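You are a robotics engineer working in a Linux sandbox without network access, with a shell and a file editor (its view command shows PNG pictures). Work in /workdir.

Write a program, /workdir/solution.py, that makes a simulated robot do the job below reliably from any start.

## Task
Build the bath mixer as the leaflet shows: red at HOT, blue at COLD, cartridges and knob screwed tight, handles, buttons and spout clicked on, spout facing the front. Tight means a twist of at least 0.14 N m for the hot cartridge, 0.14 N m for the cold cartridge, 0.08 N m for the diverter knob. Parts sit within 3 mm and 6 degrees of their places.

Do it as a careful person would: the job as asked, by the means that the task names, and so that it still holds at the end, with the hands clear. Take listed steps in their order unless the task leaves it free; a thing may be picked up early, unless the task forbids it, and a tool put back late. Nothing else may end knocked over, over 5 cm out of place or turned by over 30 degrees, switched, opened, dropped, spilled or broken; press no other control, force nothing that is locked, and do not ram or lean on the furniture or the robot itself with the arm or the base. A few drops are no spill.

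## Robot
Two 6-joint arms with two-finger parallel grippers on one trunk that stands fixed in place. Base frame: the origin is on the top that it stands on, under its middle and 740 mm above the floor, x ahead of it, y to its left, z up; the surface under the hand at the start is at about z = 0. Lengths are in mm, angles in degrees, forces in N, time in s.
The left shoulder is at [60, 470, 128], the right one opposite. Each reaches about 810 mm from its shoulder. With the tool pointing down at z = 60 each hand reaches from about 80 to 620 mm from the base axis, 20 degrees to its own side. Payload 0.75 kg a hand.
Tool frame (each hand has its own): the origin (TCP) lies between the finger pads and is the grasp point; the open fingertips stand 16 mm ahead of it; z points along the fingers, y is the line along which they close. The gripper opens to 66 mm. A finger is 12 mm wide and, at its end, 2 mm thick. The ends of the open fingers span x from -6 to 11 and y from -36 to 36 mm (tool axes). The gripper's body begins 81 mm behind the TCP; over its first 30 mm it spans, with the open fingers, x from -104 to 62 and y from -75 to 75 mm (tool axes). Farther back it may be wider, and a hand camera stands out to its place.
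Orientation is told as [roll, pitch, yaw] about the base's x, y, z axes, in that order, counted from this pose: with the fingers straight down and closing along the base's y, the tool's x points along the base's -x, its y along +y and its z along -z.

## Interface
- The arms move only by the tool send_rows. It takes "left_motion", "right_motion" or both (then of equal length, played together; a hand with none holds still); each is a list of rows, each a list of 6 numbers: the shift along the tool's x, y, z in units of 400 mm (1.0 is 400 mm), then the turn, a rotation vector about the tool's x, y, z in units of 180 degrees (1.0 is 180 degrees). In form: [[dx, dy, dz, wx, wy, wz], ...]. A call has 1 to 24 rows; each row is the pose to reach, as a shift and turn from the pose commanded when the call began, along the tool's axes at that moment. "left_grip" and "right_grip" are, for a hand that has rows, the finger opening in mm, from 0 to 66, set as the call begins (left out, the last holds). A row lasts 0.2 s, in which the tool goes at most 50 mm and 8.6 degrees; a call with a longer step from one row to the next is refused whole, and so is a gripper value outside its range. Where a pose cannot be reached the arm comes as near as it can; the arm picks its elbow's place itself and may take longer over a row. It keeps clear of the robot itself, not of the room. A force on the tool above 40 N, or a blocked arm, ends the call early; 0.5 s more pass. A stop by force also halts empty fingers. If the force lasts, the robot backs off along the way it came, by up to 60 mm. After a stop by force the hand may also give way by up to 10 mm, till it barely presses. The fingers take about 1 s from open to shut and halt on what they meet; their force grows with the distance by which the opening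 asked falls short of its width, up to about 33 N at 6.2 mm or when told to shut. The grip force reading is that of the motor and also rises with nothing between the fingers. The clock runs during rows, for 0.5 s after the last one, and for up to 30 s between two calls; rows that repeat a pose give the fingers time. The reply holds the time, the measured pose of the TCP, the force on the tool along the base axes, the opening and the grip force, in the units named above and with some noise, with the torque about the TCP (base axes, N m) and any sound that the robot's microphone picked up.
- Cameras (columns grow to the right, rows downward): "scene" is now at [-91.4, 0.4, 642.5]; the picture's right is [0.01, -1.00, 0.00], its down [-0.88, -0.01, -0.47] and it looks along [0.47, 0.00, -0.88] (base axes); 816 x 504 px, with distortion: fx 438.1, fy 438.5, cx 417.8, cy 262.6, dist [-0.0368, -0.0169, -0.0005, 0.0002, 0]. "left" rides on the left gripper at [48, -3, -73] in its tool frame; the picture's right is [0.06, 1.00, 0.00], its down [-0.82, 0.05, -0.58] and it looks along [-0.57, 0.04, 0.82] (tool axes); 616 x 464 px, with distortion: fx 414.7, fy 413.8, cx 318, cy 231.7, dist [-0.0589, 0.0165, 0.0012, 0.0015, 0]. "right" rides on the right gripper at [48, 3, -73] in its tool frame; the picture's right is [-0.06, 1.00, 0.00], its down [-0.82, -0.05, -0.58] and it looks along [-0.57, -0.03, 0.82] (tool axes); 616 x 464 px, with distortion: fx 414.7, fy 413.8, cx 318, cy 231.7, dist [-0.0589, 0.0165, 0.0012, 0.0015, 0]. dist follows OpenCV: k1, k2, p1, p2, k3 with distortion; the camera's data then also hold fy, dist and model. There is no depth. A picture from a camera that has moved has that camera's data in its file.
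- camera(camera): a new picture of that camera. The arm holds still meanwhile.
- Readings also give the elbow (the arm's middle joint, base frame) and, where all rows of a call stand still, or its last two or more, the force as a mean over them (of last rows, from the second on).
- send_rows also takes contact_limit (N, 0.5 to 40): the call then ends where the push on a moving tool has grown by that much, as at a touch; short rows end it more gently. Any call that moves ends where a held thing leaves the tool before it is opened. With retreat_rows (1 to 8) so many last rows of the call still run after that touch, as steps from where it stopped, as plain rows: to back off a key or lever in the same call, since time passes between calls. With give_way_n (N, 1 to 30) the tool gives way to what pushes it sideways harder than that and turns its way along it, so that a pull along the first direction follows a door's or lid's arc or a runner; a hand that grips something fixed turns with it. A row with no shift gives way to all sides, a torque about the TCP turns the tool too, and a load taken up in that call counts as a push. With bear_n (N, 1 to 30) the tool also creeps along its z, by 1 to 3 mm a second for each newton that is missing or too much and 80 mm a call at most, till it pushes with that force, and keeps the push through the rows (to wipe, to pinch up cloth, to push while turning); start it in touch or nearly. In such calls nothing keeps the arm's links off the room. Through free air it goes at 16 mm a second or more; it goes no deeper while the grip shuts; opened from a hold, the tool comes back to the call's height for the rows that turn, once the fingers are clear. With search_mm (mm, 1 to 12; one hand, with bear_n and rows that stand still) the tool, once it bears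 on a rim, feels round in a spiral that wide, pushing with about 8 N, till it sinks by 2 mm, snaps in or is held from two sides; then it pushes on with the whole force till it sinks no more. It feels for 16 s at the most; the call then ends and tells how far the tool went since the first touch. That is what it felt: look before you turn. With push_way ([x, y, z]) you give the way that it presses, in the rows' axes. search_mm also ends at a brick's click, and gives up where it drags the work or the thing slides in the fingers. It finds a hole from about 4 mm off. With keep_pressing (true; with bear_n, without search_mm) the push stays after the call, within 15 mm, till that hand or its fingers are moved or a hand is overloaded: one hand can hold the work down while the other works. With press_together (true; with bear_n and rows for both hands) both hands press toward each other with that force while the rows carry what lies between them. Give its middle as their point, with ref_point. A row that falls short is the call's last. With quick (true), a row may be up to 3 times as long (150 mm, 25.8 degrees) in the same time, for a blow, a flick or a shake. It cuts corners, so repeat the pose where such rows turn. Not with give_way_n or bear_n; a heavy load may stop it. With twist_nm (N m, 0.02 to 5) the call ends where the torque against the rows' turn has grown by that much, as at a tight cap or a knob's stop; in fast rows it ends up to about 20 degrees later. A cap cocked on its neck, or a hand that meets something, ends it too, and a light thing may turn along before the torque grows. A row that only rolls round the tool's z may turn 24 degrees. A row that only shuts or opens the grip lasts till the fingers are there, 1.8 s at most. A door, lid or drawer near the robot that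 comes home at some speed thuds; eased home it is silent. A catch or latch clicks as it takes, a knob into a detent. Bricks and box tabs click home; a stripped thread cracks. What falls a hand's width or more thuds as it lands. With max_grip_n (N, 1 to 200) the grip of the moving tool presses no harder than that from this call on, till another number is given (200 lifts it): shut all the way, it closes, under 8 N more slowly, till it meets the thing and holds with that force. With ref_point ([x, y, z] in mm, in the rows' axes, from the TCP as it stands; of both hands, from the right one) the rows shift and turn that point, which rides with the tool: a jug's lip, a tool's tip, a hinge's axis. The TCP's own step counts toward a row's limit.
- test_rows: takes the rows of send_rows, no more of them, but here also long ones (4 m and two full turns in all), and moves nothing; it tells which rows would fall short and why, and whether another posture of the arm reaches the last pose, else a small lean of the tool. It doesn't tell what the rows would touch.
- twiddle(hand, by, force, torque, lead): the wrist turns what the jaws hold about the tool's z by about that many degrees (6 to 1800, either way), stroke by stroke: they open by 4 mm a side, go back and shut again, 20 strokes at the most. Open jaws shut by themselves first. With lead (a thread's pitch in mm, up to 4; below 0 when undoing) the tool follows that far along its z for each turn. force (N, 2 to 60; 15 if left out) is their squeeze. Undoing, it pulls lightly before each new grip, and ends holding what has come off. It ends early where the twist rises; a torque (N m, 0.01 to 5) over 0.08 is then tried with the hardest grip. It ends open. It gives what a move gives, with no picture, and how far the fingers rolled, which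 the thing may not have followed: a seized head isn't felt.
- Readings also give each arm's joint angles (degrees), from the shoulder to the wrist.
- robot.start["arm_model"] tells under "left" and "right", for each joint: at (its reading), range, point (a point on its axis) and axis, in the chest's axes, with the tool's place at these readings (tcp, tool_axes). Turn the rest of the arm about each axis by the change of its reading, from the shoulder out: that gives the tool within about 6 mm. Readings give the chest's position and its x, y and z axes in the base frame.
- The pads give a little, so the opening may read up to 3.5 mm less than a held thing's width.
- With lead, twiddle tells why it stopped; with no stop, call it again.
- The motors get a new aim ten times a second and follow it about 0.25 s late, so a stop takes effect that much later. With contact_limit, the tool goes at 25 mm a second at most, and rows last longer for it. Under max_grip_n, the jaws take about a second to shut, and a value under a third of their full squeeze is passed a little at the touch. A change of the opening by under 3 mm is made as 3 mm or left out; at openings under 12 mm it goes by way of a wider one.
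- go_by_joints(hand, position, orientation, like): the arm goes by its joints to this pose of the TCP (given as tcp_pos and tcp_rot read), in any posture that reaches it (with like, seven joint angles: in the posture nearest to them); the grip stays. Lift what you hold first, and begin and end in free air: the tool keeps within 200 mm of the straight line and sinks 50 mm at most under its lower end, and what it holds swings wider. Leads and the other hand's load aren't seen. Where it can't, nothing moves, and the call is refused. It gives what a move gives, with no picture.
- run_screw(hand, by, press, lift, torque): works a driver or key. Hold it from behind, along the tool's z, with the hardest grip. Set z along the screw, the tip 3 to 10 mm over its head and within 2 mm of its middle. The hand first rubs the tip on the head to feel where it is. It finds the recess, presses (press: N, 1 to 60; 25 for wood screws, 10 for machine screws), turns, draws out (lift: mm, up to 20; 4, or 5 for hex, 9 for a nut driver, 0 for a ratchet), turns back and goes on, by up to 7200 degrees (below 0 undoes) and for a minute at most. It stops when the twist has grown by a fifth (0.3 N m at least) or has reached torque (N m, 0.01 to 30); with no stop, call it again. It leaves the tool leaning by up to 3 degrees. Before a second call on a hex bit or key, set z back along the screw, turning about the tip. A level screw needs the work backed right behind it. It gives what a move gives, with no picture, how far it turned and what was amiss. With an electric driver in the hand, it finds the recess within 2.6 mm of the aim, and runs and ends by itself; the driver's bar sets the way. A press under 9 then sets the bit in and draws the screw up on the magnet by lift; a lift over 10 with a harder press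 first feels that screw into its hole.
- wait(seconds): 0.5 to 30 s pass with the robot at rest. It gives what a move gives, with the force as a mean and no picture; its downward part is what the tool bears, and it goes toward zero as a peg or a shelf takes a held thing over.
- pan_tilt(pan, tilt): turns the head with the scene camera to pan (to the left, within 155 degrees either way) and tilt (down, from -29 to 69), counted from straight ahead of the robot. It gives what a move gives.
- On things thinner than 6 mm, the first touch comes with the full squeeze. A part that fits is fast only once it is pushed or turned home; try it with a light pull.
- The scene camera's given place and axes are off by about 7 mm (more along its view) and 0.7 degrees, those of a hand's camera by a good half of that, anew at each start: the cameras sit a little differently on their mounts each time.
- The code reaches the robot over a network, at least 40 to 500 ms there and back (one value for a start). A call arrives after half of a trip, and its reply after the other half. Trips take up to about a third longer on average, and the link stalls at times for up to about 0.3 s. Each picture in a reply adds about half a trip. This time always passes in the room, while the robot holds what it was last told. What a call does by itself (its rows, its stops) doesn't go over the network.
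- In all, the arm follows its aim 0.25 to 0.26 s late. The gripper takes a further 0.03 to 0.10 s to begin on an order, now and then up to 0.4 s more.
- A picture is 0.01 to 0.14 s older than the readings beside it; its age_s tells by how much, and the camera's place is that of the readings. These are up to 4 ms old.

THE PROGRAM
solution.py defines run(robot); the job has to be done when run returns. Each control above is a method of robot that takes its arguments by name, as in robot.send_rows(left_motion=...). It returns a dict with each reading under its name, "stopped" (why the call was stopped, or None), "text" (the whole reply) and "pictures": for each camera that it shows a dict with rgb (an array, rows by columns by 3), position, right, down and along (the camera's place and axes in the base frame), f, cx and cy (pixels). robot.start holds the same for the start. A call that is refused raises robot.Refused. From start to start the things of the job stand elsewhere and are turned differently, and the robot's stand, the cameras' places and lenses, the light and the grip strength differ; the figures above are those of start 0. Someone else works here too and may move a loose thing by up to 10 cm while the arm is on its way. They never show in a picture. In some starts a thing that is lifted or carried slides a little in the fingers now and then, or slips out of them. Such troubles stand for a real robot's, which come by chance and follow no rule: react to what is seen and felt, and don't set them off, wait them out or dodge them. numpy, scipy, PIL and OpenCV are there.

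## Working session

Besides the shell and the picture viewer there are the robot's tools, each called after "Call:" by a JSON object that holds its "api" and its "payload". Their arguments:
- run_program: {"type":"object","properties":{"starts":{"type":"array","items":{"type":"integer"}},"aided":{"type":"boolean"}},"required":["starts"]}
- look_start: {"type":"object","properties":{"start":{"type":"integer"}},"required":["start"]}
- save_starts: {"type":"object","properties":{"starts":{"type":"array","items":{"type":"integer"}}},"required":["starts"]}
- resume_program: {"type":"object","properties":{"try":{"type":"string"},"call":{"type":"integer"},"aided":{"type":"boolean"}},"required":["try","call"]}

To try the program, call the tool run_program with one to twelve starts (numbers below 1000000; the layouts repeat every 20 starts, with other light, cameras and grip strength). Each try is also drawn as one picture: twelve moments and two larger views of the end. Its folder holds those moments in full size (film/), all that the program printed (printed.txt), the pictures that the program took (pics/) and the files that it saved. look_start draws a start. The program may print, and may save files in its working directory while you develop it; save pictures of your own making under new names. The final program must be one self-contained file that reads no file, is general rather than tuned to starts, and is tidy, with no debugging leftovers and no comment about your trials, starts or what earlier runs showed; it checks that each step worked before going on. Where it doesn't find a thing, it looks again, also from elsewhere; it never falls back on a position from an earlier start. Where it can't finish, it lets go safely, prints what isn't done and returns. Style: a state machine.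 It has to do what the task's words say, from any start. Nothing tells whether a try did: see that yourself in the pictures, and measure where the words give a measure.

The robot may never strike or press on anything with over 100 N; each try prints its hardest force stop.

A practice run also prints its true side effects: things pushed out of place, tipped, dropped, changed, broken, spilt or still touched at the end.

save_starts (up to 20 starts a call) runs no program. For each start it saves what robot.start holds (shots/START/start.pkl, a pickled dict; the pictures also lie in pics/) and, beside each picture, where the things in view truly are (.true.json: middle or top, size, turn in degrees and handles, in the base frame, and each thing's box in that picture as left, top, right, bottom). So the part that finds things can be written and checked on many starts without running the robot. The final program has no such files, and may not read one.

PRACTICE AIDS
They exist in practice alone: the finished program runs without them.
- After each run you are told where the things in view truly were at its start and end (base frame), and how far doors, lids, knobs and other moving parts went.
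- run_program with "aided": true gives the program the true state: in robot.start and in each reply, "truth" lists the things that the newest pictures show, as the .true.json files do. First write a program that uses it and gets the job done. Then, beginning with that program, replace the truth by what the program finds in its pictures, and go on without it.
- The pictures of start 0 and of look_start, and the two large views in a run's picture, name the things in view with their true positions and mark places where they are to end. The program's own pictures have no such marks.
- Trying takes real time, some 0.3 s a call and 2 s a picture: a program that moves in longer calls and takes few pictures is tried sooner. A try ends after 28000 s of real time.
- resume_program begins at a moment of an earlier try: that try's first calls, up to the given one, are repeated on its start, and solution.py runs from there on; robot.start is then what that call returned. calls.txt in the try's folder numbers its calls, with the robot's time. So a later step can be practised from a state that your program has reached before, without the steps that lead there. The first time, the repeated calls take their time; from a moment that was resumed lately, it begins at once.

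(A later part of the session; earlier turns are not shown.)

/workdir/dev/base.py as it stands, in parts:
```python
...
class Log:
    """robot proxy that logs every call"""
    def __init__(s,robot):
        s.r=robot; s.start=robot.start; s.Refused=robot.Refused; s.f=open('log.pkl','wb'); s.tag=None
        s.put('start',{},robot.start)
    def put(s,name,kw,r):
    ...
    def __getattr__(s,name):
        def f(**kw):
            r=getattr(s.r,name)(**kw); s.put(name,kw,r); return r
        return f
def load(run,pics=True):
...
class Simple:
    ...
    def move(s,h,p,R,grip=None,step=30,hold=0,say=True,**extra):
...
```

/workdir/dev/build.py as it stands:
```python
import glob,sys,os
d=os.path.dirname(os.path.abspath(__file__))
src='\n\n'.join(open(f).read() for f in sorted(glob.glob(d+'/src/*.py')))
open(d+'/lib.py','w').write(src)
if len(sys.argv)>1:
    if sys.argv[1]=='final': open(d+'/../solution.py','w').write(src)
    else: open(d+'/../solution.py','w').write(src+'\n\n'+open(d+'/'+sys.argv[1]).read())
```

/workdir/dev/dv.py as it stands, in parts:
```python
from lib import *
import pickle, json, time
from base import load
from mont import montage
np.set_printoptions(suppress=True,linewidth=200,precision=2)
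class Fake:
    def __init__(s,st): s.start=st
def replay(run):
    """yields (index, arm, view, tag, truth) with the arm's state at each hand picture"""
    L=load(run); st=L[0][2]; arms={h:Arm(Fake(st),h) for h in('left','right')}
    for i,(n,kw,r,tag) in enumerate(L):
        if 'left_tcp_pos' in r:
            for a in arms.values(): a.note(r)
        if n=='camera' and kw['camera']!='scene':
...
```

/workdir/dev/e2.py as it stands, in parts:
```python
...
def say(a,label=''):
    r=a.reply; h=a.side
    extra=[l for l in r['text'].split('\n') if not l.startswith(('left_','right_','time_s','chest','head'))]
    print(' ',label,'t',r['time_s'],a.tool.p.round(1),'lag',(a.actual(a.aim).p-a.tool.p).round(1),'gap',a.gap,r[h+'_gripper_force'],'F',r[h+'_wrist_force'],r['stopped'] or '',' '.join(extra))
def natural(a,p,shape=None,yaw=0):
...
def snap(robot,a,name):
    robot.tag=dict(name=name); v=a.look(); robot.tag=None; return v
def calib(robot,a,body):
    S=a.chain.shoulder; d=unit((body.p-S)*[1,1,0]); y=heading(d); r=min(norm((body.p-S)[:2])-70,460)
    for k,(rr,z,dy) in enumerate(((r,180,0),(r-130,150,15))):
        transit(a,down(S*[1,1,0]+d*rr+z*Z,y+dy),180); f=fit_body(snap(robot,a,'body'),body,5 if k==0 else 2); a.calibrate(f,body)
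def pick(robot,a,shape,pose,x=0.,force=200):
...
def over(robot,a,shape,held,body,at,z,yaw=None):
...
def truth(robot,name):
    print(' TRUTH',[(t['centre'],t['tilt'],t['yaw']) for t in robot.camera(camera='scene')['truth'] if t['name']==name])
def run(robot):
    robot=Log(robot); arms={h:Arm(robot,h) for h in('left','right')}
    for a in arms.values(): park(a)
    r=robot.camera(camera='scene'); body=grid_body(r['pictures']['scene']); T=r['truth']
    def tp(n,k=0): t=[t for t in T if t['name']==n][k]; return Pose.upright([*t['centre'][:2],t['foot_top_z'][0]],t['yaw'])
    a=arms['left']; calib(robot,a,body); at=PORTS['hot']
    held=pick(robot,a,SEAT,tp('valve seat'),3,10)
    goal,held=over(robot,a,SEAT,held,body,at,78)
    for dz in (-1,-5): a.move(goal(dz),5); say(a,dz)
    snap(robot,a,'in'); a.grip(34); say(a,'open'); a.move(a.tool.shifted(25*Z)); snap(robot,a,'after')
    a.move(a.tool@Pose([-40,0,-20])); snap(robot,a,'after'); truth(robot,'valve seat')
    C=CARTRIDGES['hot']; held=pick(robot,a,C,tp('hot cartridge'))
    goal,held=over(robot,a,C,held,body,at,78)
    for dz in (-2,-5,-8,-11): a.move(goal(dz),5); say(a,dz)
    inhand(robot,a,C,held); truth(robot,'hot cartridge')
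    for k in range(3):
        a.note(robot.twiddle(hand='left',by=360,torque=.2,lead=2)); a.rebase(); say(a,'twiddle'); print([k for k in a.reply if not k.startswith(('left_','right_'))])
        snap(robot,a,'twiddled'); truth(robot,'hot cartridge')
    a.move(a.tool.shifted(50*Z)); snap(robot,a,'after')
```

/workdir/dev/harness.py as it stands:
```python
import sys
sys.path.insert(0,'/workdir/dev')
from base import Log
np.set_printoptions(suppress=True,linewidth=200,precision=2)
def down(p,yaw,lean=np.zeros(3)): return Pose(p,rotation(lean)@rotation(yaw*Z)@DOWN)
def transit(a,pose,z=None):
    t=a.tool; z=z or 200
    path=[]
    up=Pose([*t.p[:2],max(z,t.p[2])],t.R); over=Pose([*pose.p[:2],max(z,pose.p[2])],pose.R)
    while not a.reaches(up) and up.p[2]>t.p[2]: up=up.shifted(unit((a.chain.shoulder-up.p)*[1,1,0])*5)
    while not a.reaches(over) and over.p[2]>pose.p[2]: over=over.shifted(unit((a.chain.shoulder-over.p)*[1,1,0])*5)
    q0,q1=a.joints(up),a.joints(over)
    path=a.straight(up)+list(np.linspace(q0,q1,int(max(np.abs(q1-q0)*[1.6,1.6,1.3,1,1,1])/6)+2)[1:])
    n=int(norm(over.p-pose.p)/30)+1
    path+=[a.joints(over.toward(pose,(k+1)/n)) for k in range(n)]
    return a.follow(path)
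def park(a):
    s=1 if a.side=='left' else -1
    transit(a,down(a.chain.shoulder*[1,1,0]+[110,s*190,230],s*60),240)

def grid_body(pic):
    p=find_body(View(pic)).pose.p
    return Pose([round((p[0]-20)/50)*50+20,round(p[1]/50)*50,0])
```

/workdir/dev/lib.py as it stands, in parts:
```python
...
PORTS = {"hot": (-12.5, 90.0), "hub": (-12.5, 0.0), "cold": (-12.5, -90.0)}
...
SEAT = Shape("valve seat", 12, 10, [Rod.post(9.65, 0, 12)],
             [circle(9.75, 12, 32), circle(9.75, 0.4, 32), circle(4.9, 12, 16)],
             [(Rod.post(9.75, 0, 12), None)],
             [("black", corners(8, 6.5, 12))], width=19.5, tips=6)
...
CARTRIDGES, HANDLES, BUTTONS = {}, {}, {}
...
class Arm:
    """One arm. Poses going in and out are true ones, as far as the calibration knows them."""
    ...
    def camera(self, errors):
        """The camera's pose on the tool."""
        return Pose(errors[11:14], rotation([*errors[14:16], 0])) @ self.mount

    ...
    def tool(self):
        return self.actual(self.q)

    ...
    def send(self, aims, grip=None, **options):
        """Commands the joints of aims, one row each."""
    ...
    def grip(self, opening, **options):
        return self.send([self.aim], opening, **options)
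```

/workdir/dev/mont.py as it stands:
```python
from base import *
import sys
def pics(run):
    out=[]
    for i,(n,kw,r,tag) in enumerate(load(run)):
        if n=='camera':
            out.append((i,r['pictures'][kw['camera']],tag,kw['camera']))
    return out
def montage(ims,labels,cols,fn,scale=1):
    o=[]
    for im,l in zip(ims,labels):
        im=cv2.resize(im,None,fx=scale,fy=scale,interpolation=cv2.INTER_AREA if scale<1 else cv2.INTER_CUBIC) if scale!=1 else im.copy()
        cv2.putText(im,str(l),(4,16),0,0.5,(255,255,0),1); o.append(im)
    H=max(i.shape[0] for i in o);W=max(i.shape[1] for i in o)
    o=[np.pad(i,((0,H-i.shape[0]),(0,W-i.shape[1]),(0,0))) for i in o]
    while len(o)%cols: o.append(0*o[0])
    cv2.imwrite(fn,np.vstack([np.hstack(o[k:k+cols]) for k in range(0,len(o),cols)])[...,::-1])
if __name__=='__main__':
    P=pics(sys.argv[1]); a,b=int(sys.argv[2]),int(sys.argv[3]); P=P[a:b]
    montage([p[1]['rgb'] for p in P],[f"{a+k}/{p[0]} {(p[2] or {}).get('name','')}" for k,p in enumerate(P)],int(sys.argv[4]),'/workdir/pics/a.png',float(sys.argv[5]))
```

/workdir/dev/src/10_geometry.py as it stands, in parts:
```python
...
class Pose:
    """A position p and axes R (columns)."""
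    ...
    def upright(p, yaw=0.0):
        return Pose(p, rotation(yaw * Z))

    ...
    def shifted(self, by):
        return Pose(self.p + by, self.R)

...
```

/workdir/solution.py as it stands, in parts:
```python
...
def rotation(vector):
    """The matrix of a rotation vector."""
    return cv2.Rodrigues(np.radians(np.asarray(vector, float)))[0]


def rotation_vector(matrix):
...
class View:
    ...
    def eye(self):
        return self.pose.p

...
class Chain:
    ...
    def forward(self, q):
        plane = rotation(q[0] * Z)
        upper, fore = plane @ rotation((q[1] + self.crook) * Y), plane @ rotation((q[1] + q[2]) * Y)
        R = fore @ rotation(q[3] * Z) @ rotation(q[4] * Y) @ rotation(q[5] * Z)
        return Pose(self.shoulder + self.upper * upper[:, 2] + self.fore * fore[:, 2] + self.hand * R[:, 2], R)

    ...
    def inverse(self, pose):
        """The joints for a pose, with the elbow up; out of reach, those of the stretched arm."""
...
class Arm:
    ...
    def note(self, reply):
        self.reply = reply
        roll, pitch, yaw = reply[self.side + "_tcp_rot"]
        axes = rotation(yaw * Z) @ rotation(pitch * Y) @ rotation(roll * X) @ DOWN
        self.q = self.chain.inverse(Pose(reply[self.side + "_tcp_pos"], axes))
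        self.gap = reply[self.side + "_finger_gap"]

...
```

Call:
{"api": "run_program", "payload": {"starts": [5], "aided": true}}

```text
start 5: the program ran to its end; ended at 315 s after 71 calls; force stops 0; side effects: none; picture: runs/009_start5/film.png
truly, at the start (base frame, mm): valve seat middle [216.0, 538.0, 6.0], turned -104.0 degrees; valve shroud middle [462.0, 153.0, 14.0], turned -114.0 degrees; valve seat middle [170.0, 149.0, 6.0], turned -88.0 degrees; valve shroud middle [107.0, 94.0, 14.0], turned -59.0 degrees; spout collar middle [313.0, -304.0, 6.0], turned 62.0 degrees; hot cartridge middle [371.0, 486.0, 35.0], turned -91.0 degrees; hot cross handle middle [288.0, 329.0, 14.0], turned -83.0 degrees; hot index button middle [368.0, 381.0, 20.0], turned -91.0 degrees; cold cartridge middle [369.0, 431.0, 35.0], turned -91.0 degrees; cold cross handle middle [76.0, 228.0, 14.0], turned -110.0 degrees; cold index button middle [367.0, 336.0, 20.0], turned -91.0 degrees; bath spout middle [448.0, -222.0, 13.0], turned 94.0 degrees; diverter knob middle [164.0, -221.0, 15.0], turned 95.0 degrees; cartridge block middle [369.0, 411.0, 9.0], turned -91.0 degrees; spout block middle [403.0, -172.0, 36.0], turned -69.0 degrees; bath mixer body middle [320.0, 50.0, 42.0], turned -90.0 degrees
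truly, at the end (base frame, mm): valve seat middle [170.0, 149.0, 6.0], turned -88.0 degrees; valve shroud middle [107.0, 94.0, 14.0], turned -59.0 degrees; spout collar middle [313.0, -304.0, 6.0], turned 62.0 degrees; hot cartridge middle [308.0, 140.0, 100.0], turned 42.0 degrees; hot cross handle middle [288.0, 329.0, 14.0], turned -83.0 degrees; hot index button middle [368.0, 381.0, 20.0], turned -91.0 degrees; cold cartridge middle [369.0, 431.0, 35.0], turned -91.0 degrees; cold cross handle middle [76.0, 228.0, 14.0], turned -110.0 degrees; cold index button middle [367.0, 336.0, 20.0], turned -91.0 degrees; bath spout middle [448.0, -222.0, 13.0], turned 94.0 degrees; diverter knob middle [164.0, -221.0, 15.0], turned 95.0 degrees; bath mixer body middle [321.0, 50.0, 42.0], turned -90.0 degrees; cartridge block middle [368.0, 411.0, 9.0], turned -91.0 degrees; mixer leaflet middle [638.0, 106.0, 133.0], turned -99.0 degrees; spout block middle [403.0, -172.0, 36.0], turned -69.0 degrees
9.0, 6.0], 0, -88.0)]
 fit hot cartridge [-1.  -0.4 -0.7] -91 0.71
 fit hot cartridge [ 0.1 -0.2  0.5] -91 0.75
  at t 80.4 [369.9 484.9  40.3] lag [-1.7  1.6  3.2] gap 45.9 0.1 F [9.8, 0.2, -3.2]  left joints allow a turn about the tool's z of: [170.0, -180.0]
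  shut t 83.5 [369.2 485.4  40.3] lag [-1.   1.1  3.2] gap 23.0 30.9 F [8.2, -0.1, -0.2]  left joints allow a turn about the tool's z of: [170.0, -180.0]
  lifted t 85.0 [369.4 485.6  79. ] lag [2.7 1.3 7.7] gap 23.0 30.9 F [2.1, 1.0, -6.8]  left joints allow a turn about the tool's z of: [170.0, -180.0]
 held [-1.4  0.2 35.5] was [-1.1  0.  34.6] [0.  0.6 0. ] 0.8 61
 held [-1.4  0.2 35.3] was [-1.4  0.2 35.5] [-0.  -0.1  0. ] 0.7 61
 body [ 0.1 -0.3  0.5] 0.83 186
  over t 95.2 [307.2 140.5 118.3] lag [-0.2 -2.9 10.2] gap 23.0 31.3 F [2.9, -3.2, -4.0]  left joints allow a turn about the tool's z of: [170.0, -170.0]
 miss [ 0.3 -0.3  4.6]
  -2 t 96.5 [306.7 140.8 112.7] lag [-0.9 -0.1 -0.4] gap 23.0 30.5 F [0.9, -2.3, 2.4]  left joints allow a turn about the tool's z of: [170.0, -170.0]
  -5 t 97.7 [306.9 141.2 110.5] lag [-1.1 -0.4 -2.2] gap 23.0 31.7 F [0.0, -0.4, 3.5]  left joints allow a turn about the tool's z of: [170.0, -170.0]
  -8 t 98.8 [306.8 140.9 107. ] lag [-1.2 -0.5 -3.4] gap 23.0 31.2 F [-0.2, -0.5, 8.1]  left joints allow a turn about the tool's z of: [170.0, -170.0]
  -11 t 99.9 [306.9 141.  106.8] lag [-1.4 -0.5 -7.5] gap 23.0 31.4 F [-2.2, 4.3, 13.2]  left joints allow a turn about the tool's z of: [170.0, -170.0]
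 held [-0.9  0.2 35.1] was [-1.4  0.2 35.3] [-0.1  0.5 -0.2] 0.75 60
 TRUTH [([308.0, 140.0, 101.0], 0, -143.0)]
  twiddle t 180.4 [304.6 136.   91.5] lag [0. 0. 0.] gap 65.6 0.1 F [-0.8, 0.7, 2.3]  fingers rolled: 152.0 strokes: 5
['stopped', 'text', 'time_s', 'chest position', 'chest axes', 'head pan, tilt', 'fingers rolled', 'strokes', 'truth', 'pictures']
 TRUTH [([308.0, 140.0, 100.0], 0, 42.0)]
  twiddle t 245.2 [306.6 137.8  70.2] lag [0. 0. 0.] gap 65.9 0.0 F [-2.0, 3.4, 0.3]  fingers rolled: 7.0 strokes: 2
['stopped', 'text', 'time_s', 'chest position', 'chest axes', 'head pan, tilt', 'fingers rolled', 'strokes', 'truth', 'pictures']
 TRUTH [([308.0, 140.0, 100.0], 0, 42.0)]
  twiddle t 311.7 [304.3 138.7  54.6] lag [0. 0. 0.] gap 65.9 0.0 F [-3.0, 4.5, -1.1]  fingers rolled: 3.0 strokes: 3
['stopped', 'text', 'time_s', 'chest position', 'chest axes', 'head pan, tilt', 'fingers rolled', 'strokes', 'truth', 'pictures']
 TRUTH [([308.0, 140.0, 100.0], 0, 42.0)]
```

```bash
cd /workdir/dev; head -22 ../runs/009_start5/printed.txt | cut -c1-170; python3 - <<'E'
from dv import *
L=load('../runs/009_start5',False)
for n,kw,r,t in L:
    if n=='twiddle': print(r['text'][:900]); break
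E
python3 mont.py ../runs/009_start5 3 30 5 0.6
```

```text
 fit valve seat [-0.9  0.6  0. ] -104 0.91
 fit valve seat [ 0.3 -0.2 -0.6] -104 0.91
  at t 38.4 [218.8 539.3  22.1] lag [-2.6  0.4 -2.5] gap 42.1 0.0 F [-0.1, 0.8, 5.1]  left joints allow a turn about the tool's z of: [170.0, -170.0]
  shut t 42.6 [217.9 538.7  20.4] lag [-1.6  1.  -0.8] gap 18.9 8.0 F [0.6, 1.4, 2.3]  left joints allow a turn about the tool's z of: [170.0, -170.0]
  lifted t 44.1 [218.  538.9  61.4] lag [2.3 3.  3.9] gap 18.9 8.4 F [1.0, 0.0, -6.9]  left joints allow a turn about the tool's z of: [170.0, -170.0]
 held [ 1.7  0.1 21.9] was [ 2.3  0.  21. ] [-0.2  0.1 -0. ] 0.77 47
 held [ 1.9 -0.  21.8] was [ 1.7  0.1 21.9] [ 0.3  0.8 -0. ] 0.56 48
 body [-0.1 -0.2  0.8] 0.86 177
  over t 58.9 [307.9 138.5 105.3] lag [-0.7 -2.2  4.2] gap 18.9 8.1 F [-2.9, 3.9, -3.2]  left joints allow a turn about the tool's z of: [170.0, -170.0]
 miss [-0.3  0.1  4.7]
  -1 t 60.2 [306.8 138.5 102.6] lag [-0.9 -0.1 -2.3] gap 18.9 8.5 F [-1.4, 0.1, 3.3]  left joints allow a turn about the tool's z of: [170.0, -170.0]
  -5 t 61.5 [308.8 138.7  96. ] lag [-0.7  0.3 -2.7] gap 18.9 8.8 F [-0.7, -0.2, 3.5]  left joints allow a turn about the tool's z of: [170.0, -170.0]
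  open t 63.4 [309.5 138.8  95.2] lag [-1.4  0.2 -1.8] gap 34.0 0.0 F [1.8, -1.1, 3.8]  left joints allow a turn about the tool's z of: [170.0, -170.0]
 TRUTH [([307.0, 140.0, 59.0], 0, -178.0), ([170.0, 149.0, 6.0], 0, -88.0)]
 fit hot cartridge [-1.  -0.4 -0.7] -91 0.71
 fit hot cartridge [ 0.1 -0.2  0.5] -91 0.75
  at t 80.4 [369.9 484.9  40.3] lag [-1.7  1.6  3.2] gap 45.9 0.1 F [9.8, 0.2, -3.2]  left joints allow a turn about the tool's z of: [170.0, -180.0]
  shut t 83.5 [369.2 485.4  40.3] lag [-1.   1.1  3.2] gap 23.0 30.9 F [8.2, -0.1, -0.2]  left joints allow a turn about the tool's z of: [170.0, -180.0]
  lifted t 85.0 [369.4 485.6  79. ] lag [2.7 1.3 7.7] gap 23.0 30.9 F [2.1, 1.0, -6.8]  left joints allow a turn about the tool's z of: [170.0, -180.0]
 held [-1.4  0.2 35.5] was [-1.1  0.  34.6] [0.  0.6 0. ] 0.8 61
 held [-1.4  0.2 35.3] was [-1.4  0.2 35.5] [-0.  -0.1  0. ] 0.7 61
 body [ 0.1 -0.3  0.5] 0.83 186
time_s: 180.4
left_tcp_pos: [302.0, 135.0, 93.3]
left_tcp_rot: [1.6, -0.6, 131.8]
left_wrist_force: [-0.8, 0.7, 2.3]
left_mean force: [-0.07, 0.91, 2.72]
left_moment: [0.07, -0.09, -0.05]
left_finger_gap: 65.6
left_gripper_force: 0.1
left_joint angles: [53.4, 15.0, 0.0, 96.3, 1.7, 69.0, -175.5]
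left_elbow: [141.0, 360.9, 401.8]
right_tcp_pos: [171.4, -659.6, 228.0]
right_tcp_rot: [0.6, 0.3, -59.8]
right_wrist_force: [4.3, -5.7, 4.1]
right_mean force: [3.83, -5.69, 4.36]
right_moment: [0.23, 0.0, 0.0]
right_finger_gap: 65.9
right_gripper_force: 0.1
right_joint angles: [-60.1, -26.2, 0.0, 115.4, 0.6, 91.2, -0.3]
right_elbow: [21.1, -400.9, 423.0]
chest position: [-0.0, -0.1, 128.0]
chest axes: [[1.0, 0.0, 0.0], [0.0, 1.0, 0.0], [0.0, 0.0, 1.0]]
head pan, tilt: [17.5, 56.2]
fingers rolled: 152.0
strokes: 5
```

View /workdir/pics/a.png

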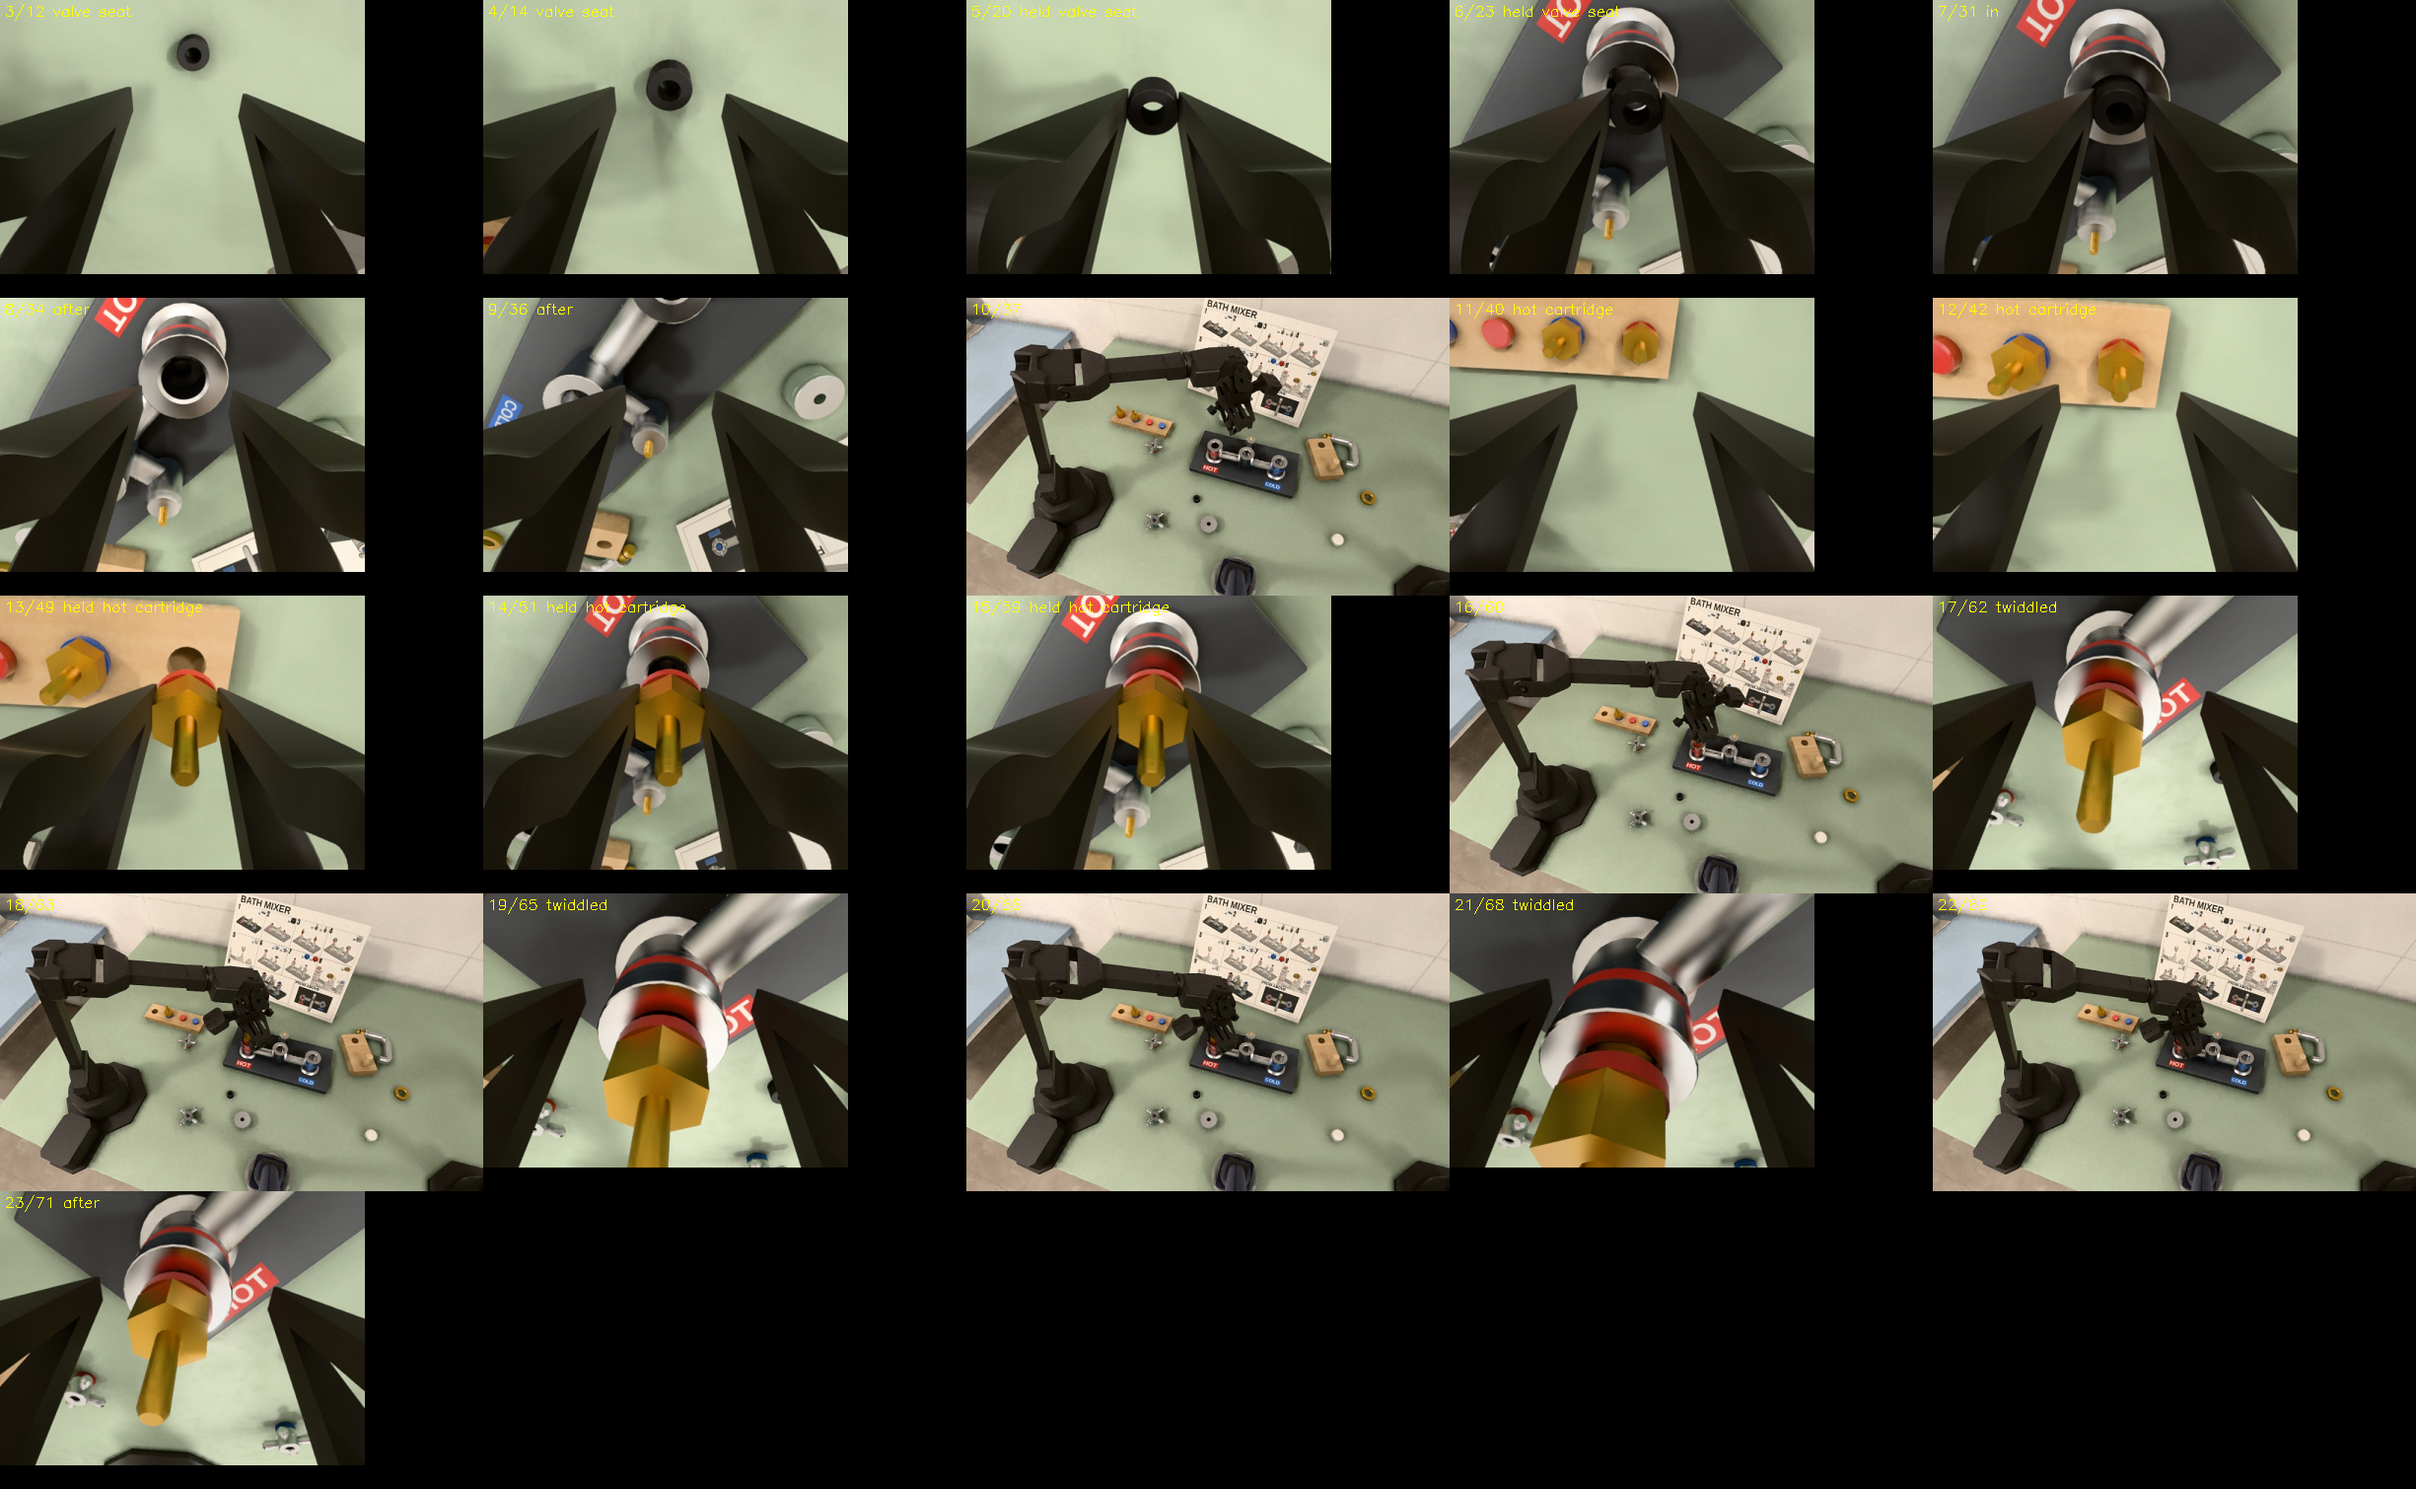

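```bash
cd /workdir/dev; python3 - <<'E'
s=open('e2.py').read()
open('harness2.py','w').write(s[:s.index('def run(robot)')].replace("' '.join(extra))","' '.join(l for l in extra if 'allow a turn' not in l))").replace("'F',r[h+'_wrist_force']","'F',r[h+'_wrist_force'],'Mz',r[h+'_moment'][2]")+'''
import pickle
def checkpoint(robot,name,arms,**more):
    pickle.dump(({h:{k:v for k,v in a.__dict__.items() if k!='robot'} for h,a in arms.items()},more),open(name+'.ck','wb')); print('checkpoint',name,robot.n)
def restore(robot,path):
    d,more=pickle.load(open('/workdir/runs/'+path+'.ck','rb')); arms={}
    for h in d: arms[h]=a=Arm.__new__(Arm); a.__dict__.update(d[h]); a.robot=robot
    return arms,more
def tp(T,n,k=0): t=[t for t in T if t['name']==n][k]; return Pose.upright([*t['centre'][:2],t['foot_top_z'][0]],t['yaw'])
def roll(a,by,step=20,**o):
    n=int(abs(by)/step)+1; return a.send(list(np.linspace(a.aim,a.aim+[0,0,0,0,0,by],n+1)[1:]),**o)
''')
s=open('base.py').read()
s=s.replace("s.tag=None\n","s.tag=None; s.n=0\n",1).replace("r=getattr(s.r,name)(**kw); s.put","r=getattr(s.r,name)(**kw); s.n+=1; s.put")
open('base.py','w').write(s)
E
cat > e3.py <<'E'
exec(open('/workdir/dev/harness2.py').read())
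def run(robot):
    robot=Log(robot); arms={h:Arm(robot,h) for h in('left','right')}
    for a in arms.values(): park(a)
    r=robot.camera(camera='scene'); body=grid_body(r['pictures']['scene']); T=r['truth']
    a=arms['left']; calib(robot,a,body); at=PORTS['hot']
    held=pick(robot,a,SEAT,tp(T,'valve seat'),3,10)
    goal,held=over(robot,a,SEAT,held,body,at,78)
    a.move(goal(-5),3); a.grip(34); a.move(a.tool.shifted(25*Z))
    C=CARTRIDGES['hot']; held=pick(robot,a,C,tp(T,'hot cartridge'),0,15)
    goal,held=over(robot,a,C,held,body,at,78)
    a.move(goal(-8),3); say(a,'in')
    checkpoint(robot,'in',arms,body=body,T=T,held=held)
    for k in range(5):
        while a.aim[5]<140:
            ok=roll(a,60,10,twist_nm=.15); say(a,f'roll {a.aim[5]:.1f} {a.q[5]:.1f}')
            if not ok: break
        truth(robot,'hot cartridge')
        if not ok: break
        a.grip(36); roll(a,-300); a.move(a.tool.shifted(-1.5*Z)); a.grip(0); say(a,'regrip')
    checkpoint(robot,'seated',arms,body=body,T=T,held=held)
    for k in range(8):
        roll(a,2); a.send([a.aim]*2); say(a,f'roll {a.aim[5]:.1f} {a.q[5]:.1f}')
        if abs(a.reply['left_moment'][2])>.4: break
    a.grip(40);a.move(a.tool.shifted(50*Z)); snap(robot,a,'after'); truth(robot,'hot cartridge')
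E
python3 build.py e3.py
```

```text
(no output)
```

Call:
{"api": "run_program", "payload": {"starts": [5], "aided": true}}

```text
start 5: the program crashed; ended at 94 s after 50 calls; force stops 0; side effects: wj hot valve is still touched; picture: runs/010_start5/film.png
truly, at the start (base frame, mm): valve seat middle [216.0, 538.0, 6.0], turned -104.0 degrees; valve shroud middle [462.0, 153.0, 14.0], turned -114.0 degrees; valve seat middle [170.0, 149.0, 6.0], turned -88.0 degrees; valve shroud middle [107.0, 94.0, 14.0], turned -59.0 degrees; spout collar middle [313.0, -304.0, 6.0], turned 62.0 degrees; hot cartridge middle [371.0, 486.0, 35.0], turned -91.0 degrees; hot cross handle middle [288.0, 329.0, 14.0], turned -83.0 degrees; hot index button middle [368.0, 381.0, 20.0], turned -91.0 degrees; cold cartridge middle [369.0, 431.0, 35.0], turned -91.0 degrees; cold cross handle middle [76.0, 228.0, 14.0], turned -110.0 degrees; cold index button middle [367.0, 336.0, 20.0], turned -91.0 degrees; bath spout middle [448.0, -222.0, 13.0], turned 94.0 degrees; diverter knob middle [164.0, -221.0, 15.0], turned 95.0 degrees; cartridge block middle [369.0, 411.0, 9.0], turned -91.0 degrees; spout block middle [403.0, -172.0, 36.0], turned -69.0 degrees; bath mixer body middle [320.0, 50.0, 42.0], turned -90.0 degrees
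truly, at the end (base frame, mm): valve seat middle [308.0, 140.0, 59.0], turned 178.0 degrees; valve shroud middle [462.0, 153.0, 14.0], turned -114.0 degrees; valve seat middle [170.0, 149.0, 6.0], turned -88.0 degrees; valve shroud middle [107.0, 94.0, 14.0], turned -59.0 degrees; spout collar middle [313.0, -304.0, 6.0], turned 62.0 degrees; hot cartridge middle [308.0, 140.0, 101.0], turned -143.0 degrees; hot cross handle middle [288.0, 329.0, 14.0], turned -83.0 degrees; hot index button middle [368.0, 381.0, 20.0], turned -91.0 degrees; cold cartridge middle [369.0, 431.0, 35.0], turned -91.0 degrees; cold cross handle middle [76.0, 228.0, 14.0], turned -110.0 degrees; cold index button middle [367.0, 336.0, 20.0], turned -91.0 degrees; bath spout middle [448.0, -222.0, 13.0], turned 94.0 degrees; diverter knob middle [164.0, -221.0, 15.0], turned 95.0 degrees; bath mixer body middle [321.0, 50.0, 42.0], turned -90.0 degrees; cartridge block middle [369.0, 411.0, 9.0], turned -91.0 degrees; mixer leaflet middle [638.0, 106.0, 133.0], turned -99.0 degrees
 fit valve seat [-2.2  1.2  0.4] -104 0.91
 fit valve seat [ 1.3  0.3 -0.7] -104 0.94
  at t 40.8 [217.  540.8  21.4] lag [-3.9  0.9 -2.2] gap 42.1 0.1 F [0.0, 0.0, 2.7] Mz 0.05  
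  shut t 45.0 [214.4 540.   20.6] lag [-1.3  1.6 -1.4] gap 18.9 8.0 F [1.6, 1.8, 2.7] Mz 0.0  
  lifted t 46.6 [217.2 541.7  60.5] lag [1.  2.7 4.3] gap 18.9 8.4 F [1.5, 0.9, -6.3] Mz 0.07  
 held [-0.1  0.1 22. ] was [-0.6  0.  20.9] [-0.1  0.1 -0. ] 0.7 47
 held [ 0.1  0.  21.7] was [-0.1  0.1 22. ] [ 0.2  0.8 -0. ] 0.65 48
 body [ 0.  -0.1  0.4] 0.83 175
  over t 56.5 [307.7 139.9 103.3] lag [-1.5  0.1  4. ] gap 18.9 8.4 F [4.8, -7.2, 0.5] Mz -0.06  
 miss [0.1 0.1 3.2]
 fit hot cartridge [-1.5  0.5 -1.3] -91 0.75
 fit hot cartridge [-0.1  0.2  0.8] -91 0.71
  at t 74.5 [369.  486.6  41. ] lag [-1.4  1.4  3. ] gap 45.9 0.1 F [9.7, 0.7, -4.3] Mz -0.03  
  shut t 78.2 [367.3 486.8  41.2] lag [0.4 1.3 2.8] gap 23.2 14.8 F [4.8, 0.4, -0.1] Mz -0.05  
  lifted t 79.9 [368.3 487.1  79.8] lag [3.3 1.3 7.5] gap 23.2 14.5 F [1.8, 0.1, -7.5] Mz 0.02  
 held [-1.9  0.2 35.9] was [-2.3  0.  35.7] [-0.1  0.5  0. ] 0.8 61
 held [-1.9  0.2 35.6] was [-1.9  0.2 35.9] [ 0.  -0.2 -0.1] 0.68 62
 body [ 0.1 -0.2  0.9] 0.86 187
  over t 92.3 [306.6 141.2 118.3] lag [-0.8 -0.1  5.7] gap 23.2 14.2 F [6.2, -7.6, -0.8] Mz -0.03  
 miss [ 0.2 -0.   3.8]
  in t 94.0 [306.5 141.4 108.7] lag [-0.9 -0.  -2.4] gap 23.2 14.4 F [0.3, -0.5, 3.6] Mz -0.06  
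Traceback (most recent call last):
  File "solution.py", line 805, in run
    checkpoint(robot,'in',arms,body=body,T=T,held=held)
    ~~~~~~~~~~^^^^^^^^^^^^^^^^^^^^^^^^^^^^^^^^^^^^^^^^^
  File "<string>", line 50, in checkpoint
_pickle.PicklingError: Can't pickle <class '<run_path>.Chain'>: import of module '<run_path>' failed
```

```bash
cd /workdir; tail -n +17 $(ls -d runs/* | tail -1)/printed.txt | cut -c1-220 | head -30
```

```text
 held [-1.9  0.2 35.6] was [-1.9  0.2 35.9] [ 0.  -0.2 -0.1] 0.68 62
 body [ 0.1 -0.2  0.9] 0.86 187
  over t 92.3 [306.6 141.2 118.3] lag [-0.8 -0.1  5.7] gap 23.2 14.2 F [6.2, -7.6, -0.8] Mz -0.03  
 miss [ 0.2 -0.   3.8]
  in t 94.0 [306.5 141.4 108.7] lag [-0.9 -0.  -2.4] gap 23.2 14.4 F [0.3, -0.5, 3.6] Mz -0.06  
Traceback (most recent call last):
  File "solution.py", line 805, in run
    checkpoint(robot,'in',arms,body=body,T=T,held=held)
    ~~~~~~~~~~^^^^^^^^^^^^^^^^^^^^^^^^^^^^^^^^^^^^^^^^^
  File "<string>", line 50, in checkpoint
_pickle.PicklingError: Can't pickle <class '<run_path>.Chain'>: import of module '<run_path>' failed
```

```bash
cd /workdir/dev; python3 - <<'E'
s=open('build.py').read()
s=s.replace("open(d+'/../solution.py','w').write(src+'\\n\\n'+open(d+'/'+sys.argv[1]).read())","open(d+'/../solution.py','w').write(\"import sys\\nsys.path.insert(0,'/workdir/dev')\\nfrom lib import *\\n\"+open(d+'/'+sys.argv[1]).read())")
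open('build.py','w').write(s)
E
cat > t10.py <<'E'
from dv import *
def jac(c,q):
    p=c.forward(q); return np.array([np.r_[(c.forward(q+1e-4*e).p-p.p)/1000,np.radians(rotation_vector(c.forward(q+1e-4*e).R@p.R.T))]/np.radians(1e-4) for e in np.eye(6)])
for run in ('008_start5','008_start12','009_start5'):
    L=load('../runs/'+run,False); st=load('../runs/'+run)[0][2]; arms={h:Arm(Fake(st),h) for h in('left','right')}
    cmd={h:a.chain.forward(a.q) for h,a in arms.items()}; D={'left':[],'right':[]}
    for i,(n,kw,r,tag) in enumerate(L):
        if n=='twiddle': break
        if n!='send_rows': continue
        h='left' if 'left_motion' in kw else 'right'; a=arms[h]; m=np.array(kw[h+'_motion'])
        cmd[h]=cmd[h]@Pose(m[-1,:3]*400,rotation(m[-1,3:]*180)); a.note(r); c1=a.chain.inverse(cmd[h])
        if len(m)<20: D[h].append(np.r_[c1-a.q,jac(a.chain,a.q)@np.r_[r[h+'_wrist_force'],r[h+'_moment']],i])
    for h,d in D.items():
        d=np.array(d)
        if len(d)<10: continue
        print(run,h,len(d))
        for j in range(6):
            A=np.c_[d[:,6+j],np.ones(len(d))]; x=np.linalg.lstsq(A,d[:,j],rcond=None)[0]; e=d[:,j]-A@x
            print('  ',j,'deg/Nm',x.round(3),'slack sd',d[:,j].std().round(2),'res',e.std().round(2),'dres',(np.diff(e).std()/1.41).round(2),'torque',np.percentile(d[:,6+j],[5,50,95]))
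E
python3 t10.py
```

```text
008_start5 left 105
   0 deg/Nm [-0.25  0.11] slack sd 0.18 res 0.17 dres 0.13 torque [-0.39 -0.    0.47]
   1 deg/Nm [-0.23 -0.39] slack sd 0.71 res 0.68 dres 0.44 torque [-1.16 -0.06  1.61]
   2 deg/Nm [-0.16 -0.01] slack sd 0.43 res 0.29 dres 0.24 torque [-3.55 -0.74  2.83]
   3 deg/Nm [-0.46 -0.42] slack sd 0.25 res 0.24 dres 0.17 torque [-0.31  0.01  0.24]
   4 deg/Nm [ 0.04 -0.2 ] slack sd 0.25 res 0.24 dres 0.2 torque [-2.71 -0.07  1.72]
   5 deg/Nm [-1.17  0.18] slack sd 0.24 res 0.24 dres 0.2 torque [-0.05  0.01  0.05]
008_start5 right 80
   0 deg/Nm [-0.29 -0.22] slack sd 0.19 res 0.18 dres 0.13 torque [-0.39  0.02  0.43]
   1 deg/Nm [-0.17 -0.42] slack sd 0.67 res 0.64 dres 0.4 torque [-1.66 -0.22  1.97]
   2 deg/Nm [-0.14 -0.23] slack sd 0.43 res 0.24 dres 0.24 torque [-3.83 -1.43  3.5 ]
   3 deg/Nm [-0.42  0.76] slack sd 0.24 res 0.24 dres 0.2 torque [-0.26  0.01  0.19]
   4 deg/Nm [ 0.01 -0.07] slack sd 0.21 res 0.2 dres 0.2 torque [-3.02 -0.28  2.01]
   5 deg/Nm [-1.5  -0.24] slack sd 0.25 res 0.24 dres 0.19 torque [-0.04  0.    0.05]
008_start12 left 91
   0 deg/Nm [-0.01  0.05] slack sd 0.18 res 0.18 dres 0.14 torque [-0.39 -0.06  0.31]
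   1 deg/Nm [-0.1  -0.47] slack sd 0.64 res 0.63 dres 0.47 torque [-1.66 -0.11  2.43]
   2 deg/Nm [-0.15  0.12] slack sd 0.52 res 0.3 dres 0.26 torque [-4.13 -1.61  3.65]
   3 deg/Nm [-0.47 -0.23] slack sd 0.28 res 0.28 dres 0.2 torque [-0.21 -0.02  0.17]
   4 deg/Nm [ 0.07 -0.24] slack sd 0.28 res 0.25 dres 0.25 torque [-3.04 -0.38  2.03]
   5 deg/Nm [-0.81  0.11] slack sd 0.26 res 0.26 dres 0.19 torque [-0.04 -0.    0.04]
008_start12 right 88
   0 deg/Nm [-0.08  0.08] slack sd 0.27 res 0.27 dres 0.2 torque [-0.63  0.02  0.33]
   1 deg/Nm [-0.21  0.24] slack sd 0.7 res 0.67 dres 0.48 torque [-1.46 -0.22  1.75]
   2 deg/Nm [-0.14 -0.4 ] slack sd 0.41 res 0.23 dres 0.2 torque [-4.11 -1.24  3.26]
   3 deg/Nm [-0.61 -0.11] slack sd 0.35 res 0.34 dres 0.25 torque [-0.25  0.    0.2 ]
   4 deg/Nm [0.06 0.19] slack sd 0.23 res 0.21 dres 0.2 torque [-3.27 -0.18  1.82]
   5 deg/Nm [0.58 0.1 ] slack sd 0.31 res 0.31 dres 0.22 torque [-0.04  0.    0.04]
009_start5 left 37
   0 deg/Nm [-0.26  0.02] slack sd 0.18 res 0.17 dres 0.13 torque [-0.27  0.08  0.37]
   1 deg/Nm [-0.31 -0.42] slack sd 0.64 res 0.51 dres 0.31 torque [-1.73 -0.66  1.77]
   2 deg/Nm [-0.13  0.12] slack sd 0.31 res 0.22 dres 0.2 torque [-3.35 -0.9   2.35]
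   3 deg/Nm [-0.2  -0.05] slack sd 0.51 res 0.51 dres 0.24 torque [-0.3   0.01  0.26]
   4 deg/Nm [-0.04 -0.31] slack sd 0.24 res 0.23 dres 0.17 torque [-2.13  0.11  1.41]
   5 deg/Nm [-1.13 -0.02] slack sd 0.4 res 0.39 dres 0.21 torque [-0.09  0.    0.08]
```

```bash
cd /workdir/dev; cat > e4.py <<'E'
exec(open('/workdir/dev/harness2.py').read())
def run(robot):
    robot=Log(robot); a=Arm(robot,'left'); S=a.chain.shoulder
    g=down(S*[1,1,0]+[380,-200,150],-28); transit(a,g.shifted(40*Z),200); a.move(g)
    def p(l): print(l,(a.tool.p-g.p).round(1),(np.array(a.reply['left_joint angles'])[[0,1,3,4,5,6]]-j0).round(1),a.reply['left_wrist_force'])
    j0=np.array(a.reply['left_joint angles'])[[0,1,3,4,5,6]]
    p('arr')
    for k in range(3): a.note(robot.wait(seconds=2)); p('wait')
    for k in range(4): a.send([a.aim]); p('zero')
    a.grip(30); p('grip'); a.grip(60); p('grip')
    for j in (5,0,4):
        for s in [1]*7+[-1]*6:
            a.send([a.aim+np.eye(6)[j]*.15*s]); p(f'j{j} {s}')
E
python3 build.py e4.py
```

```text
(no output)
```

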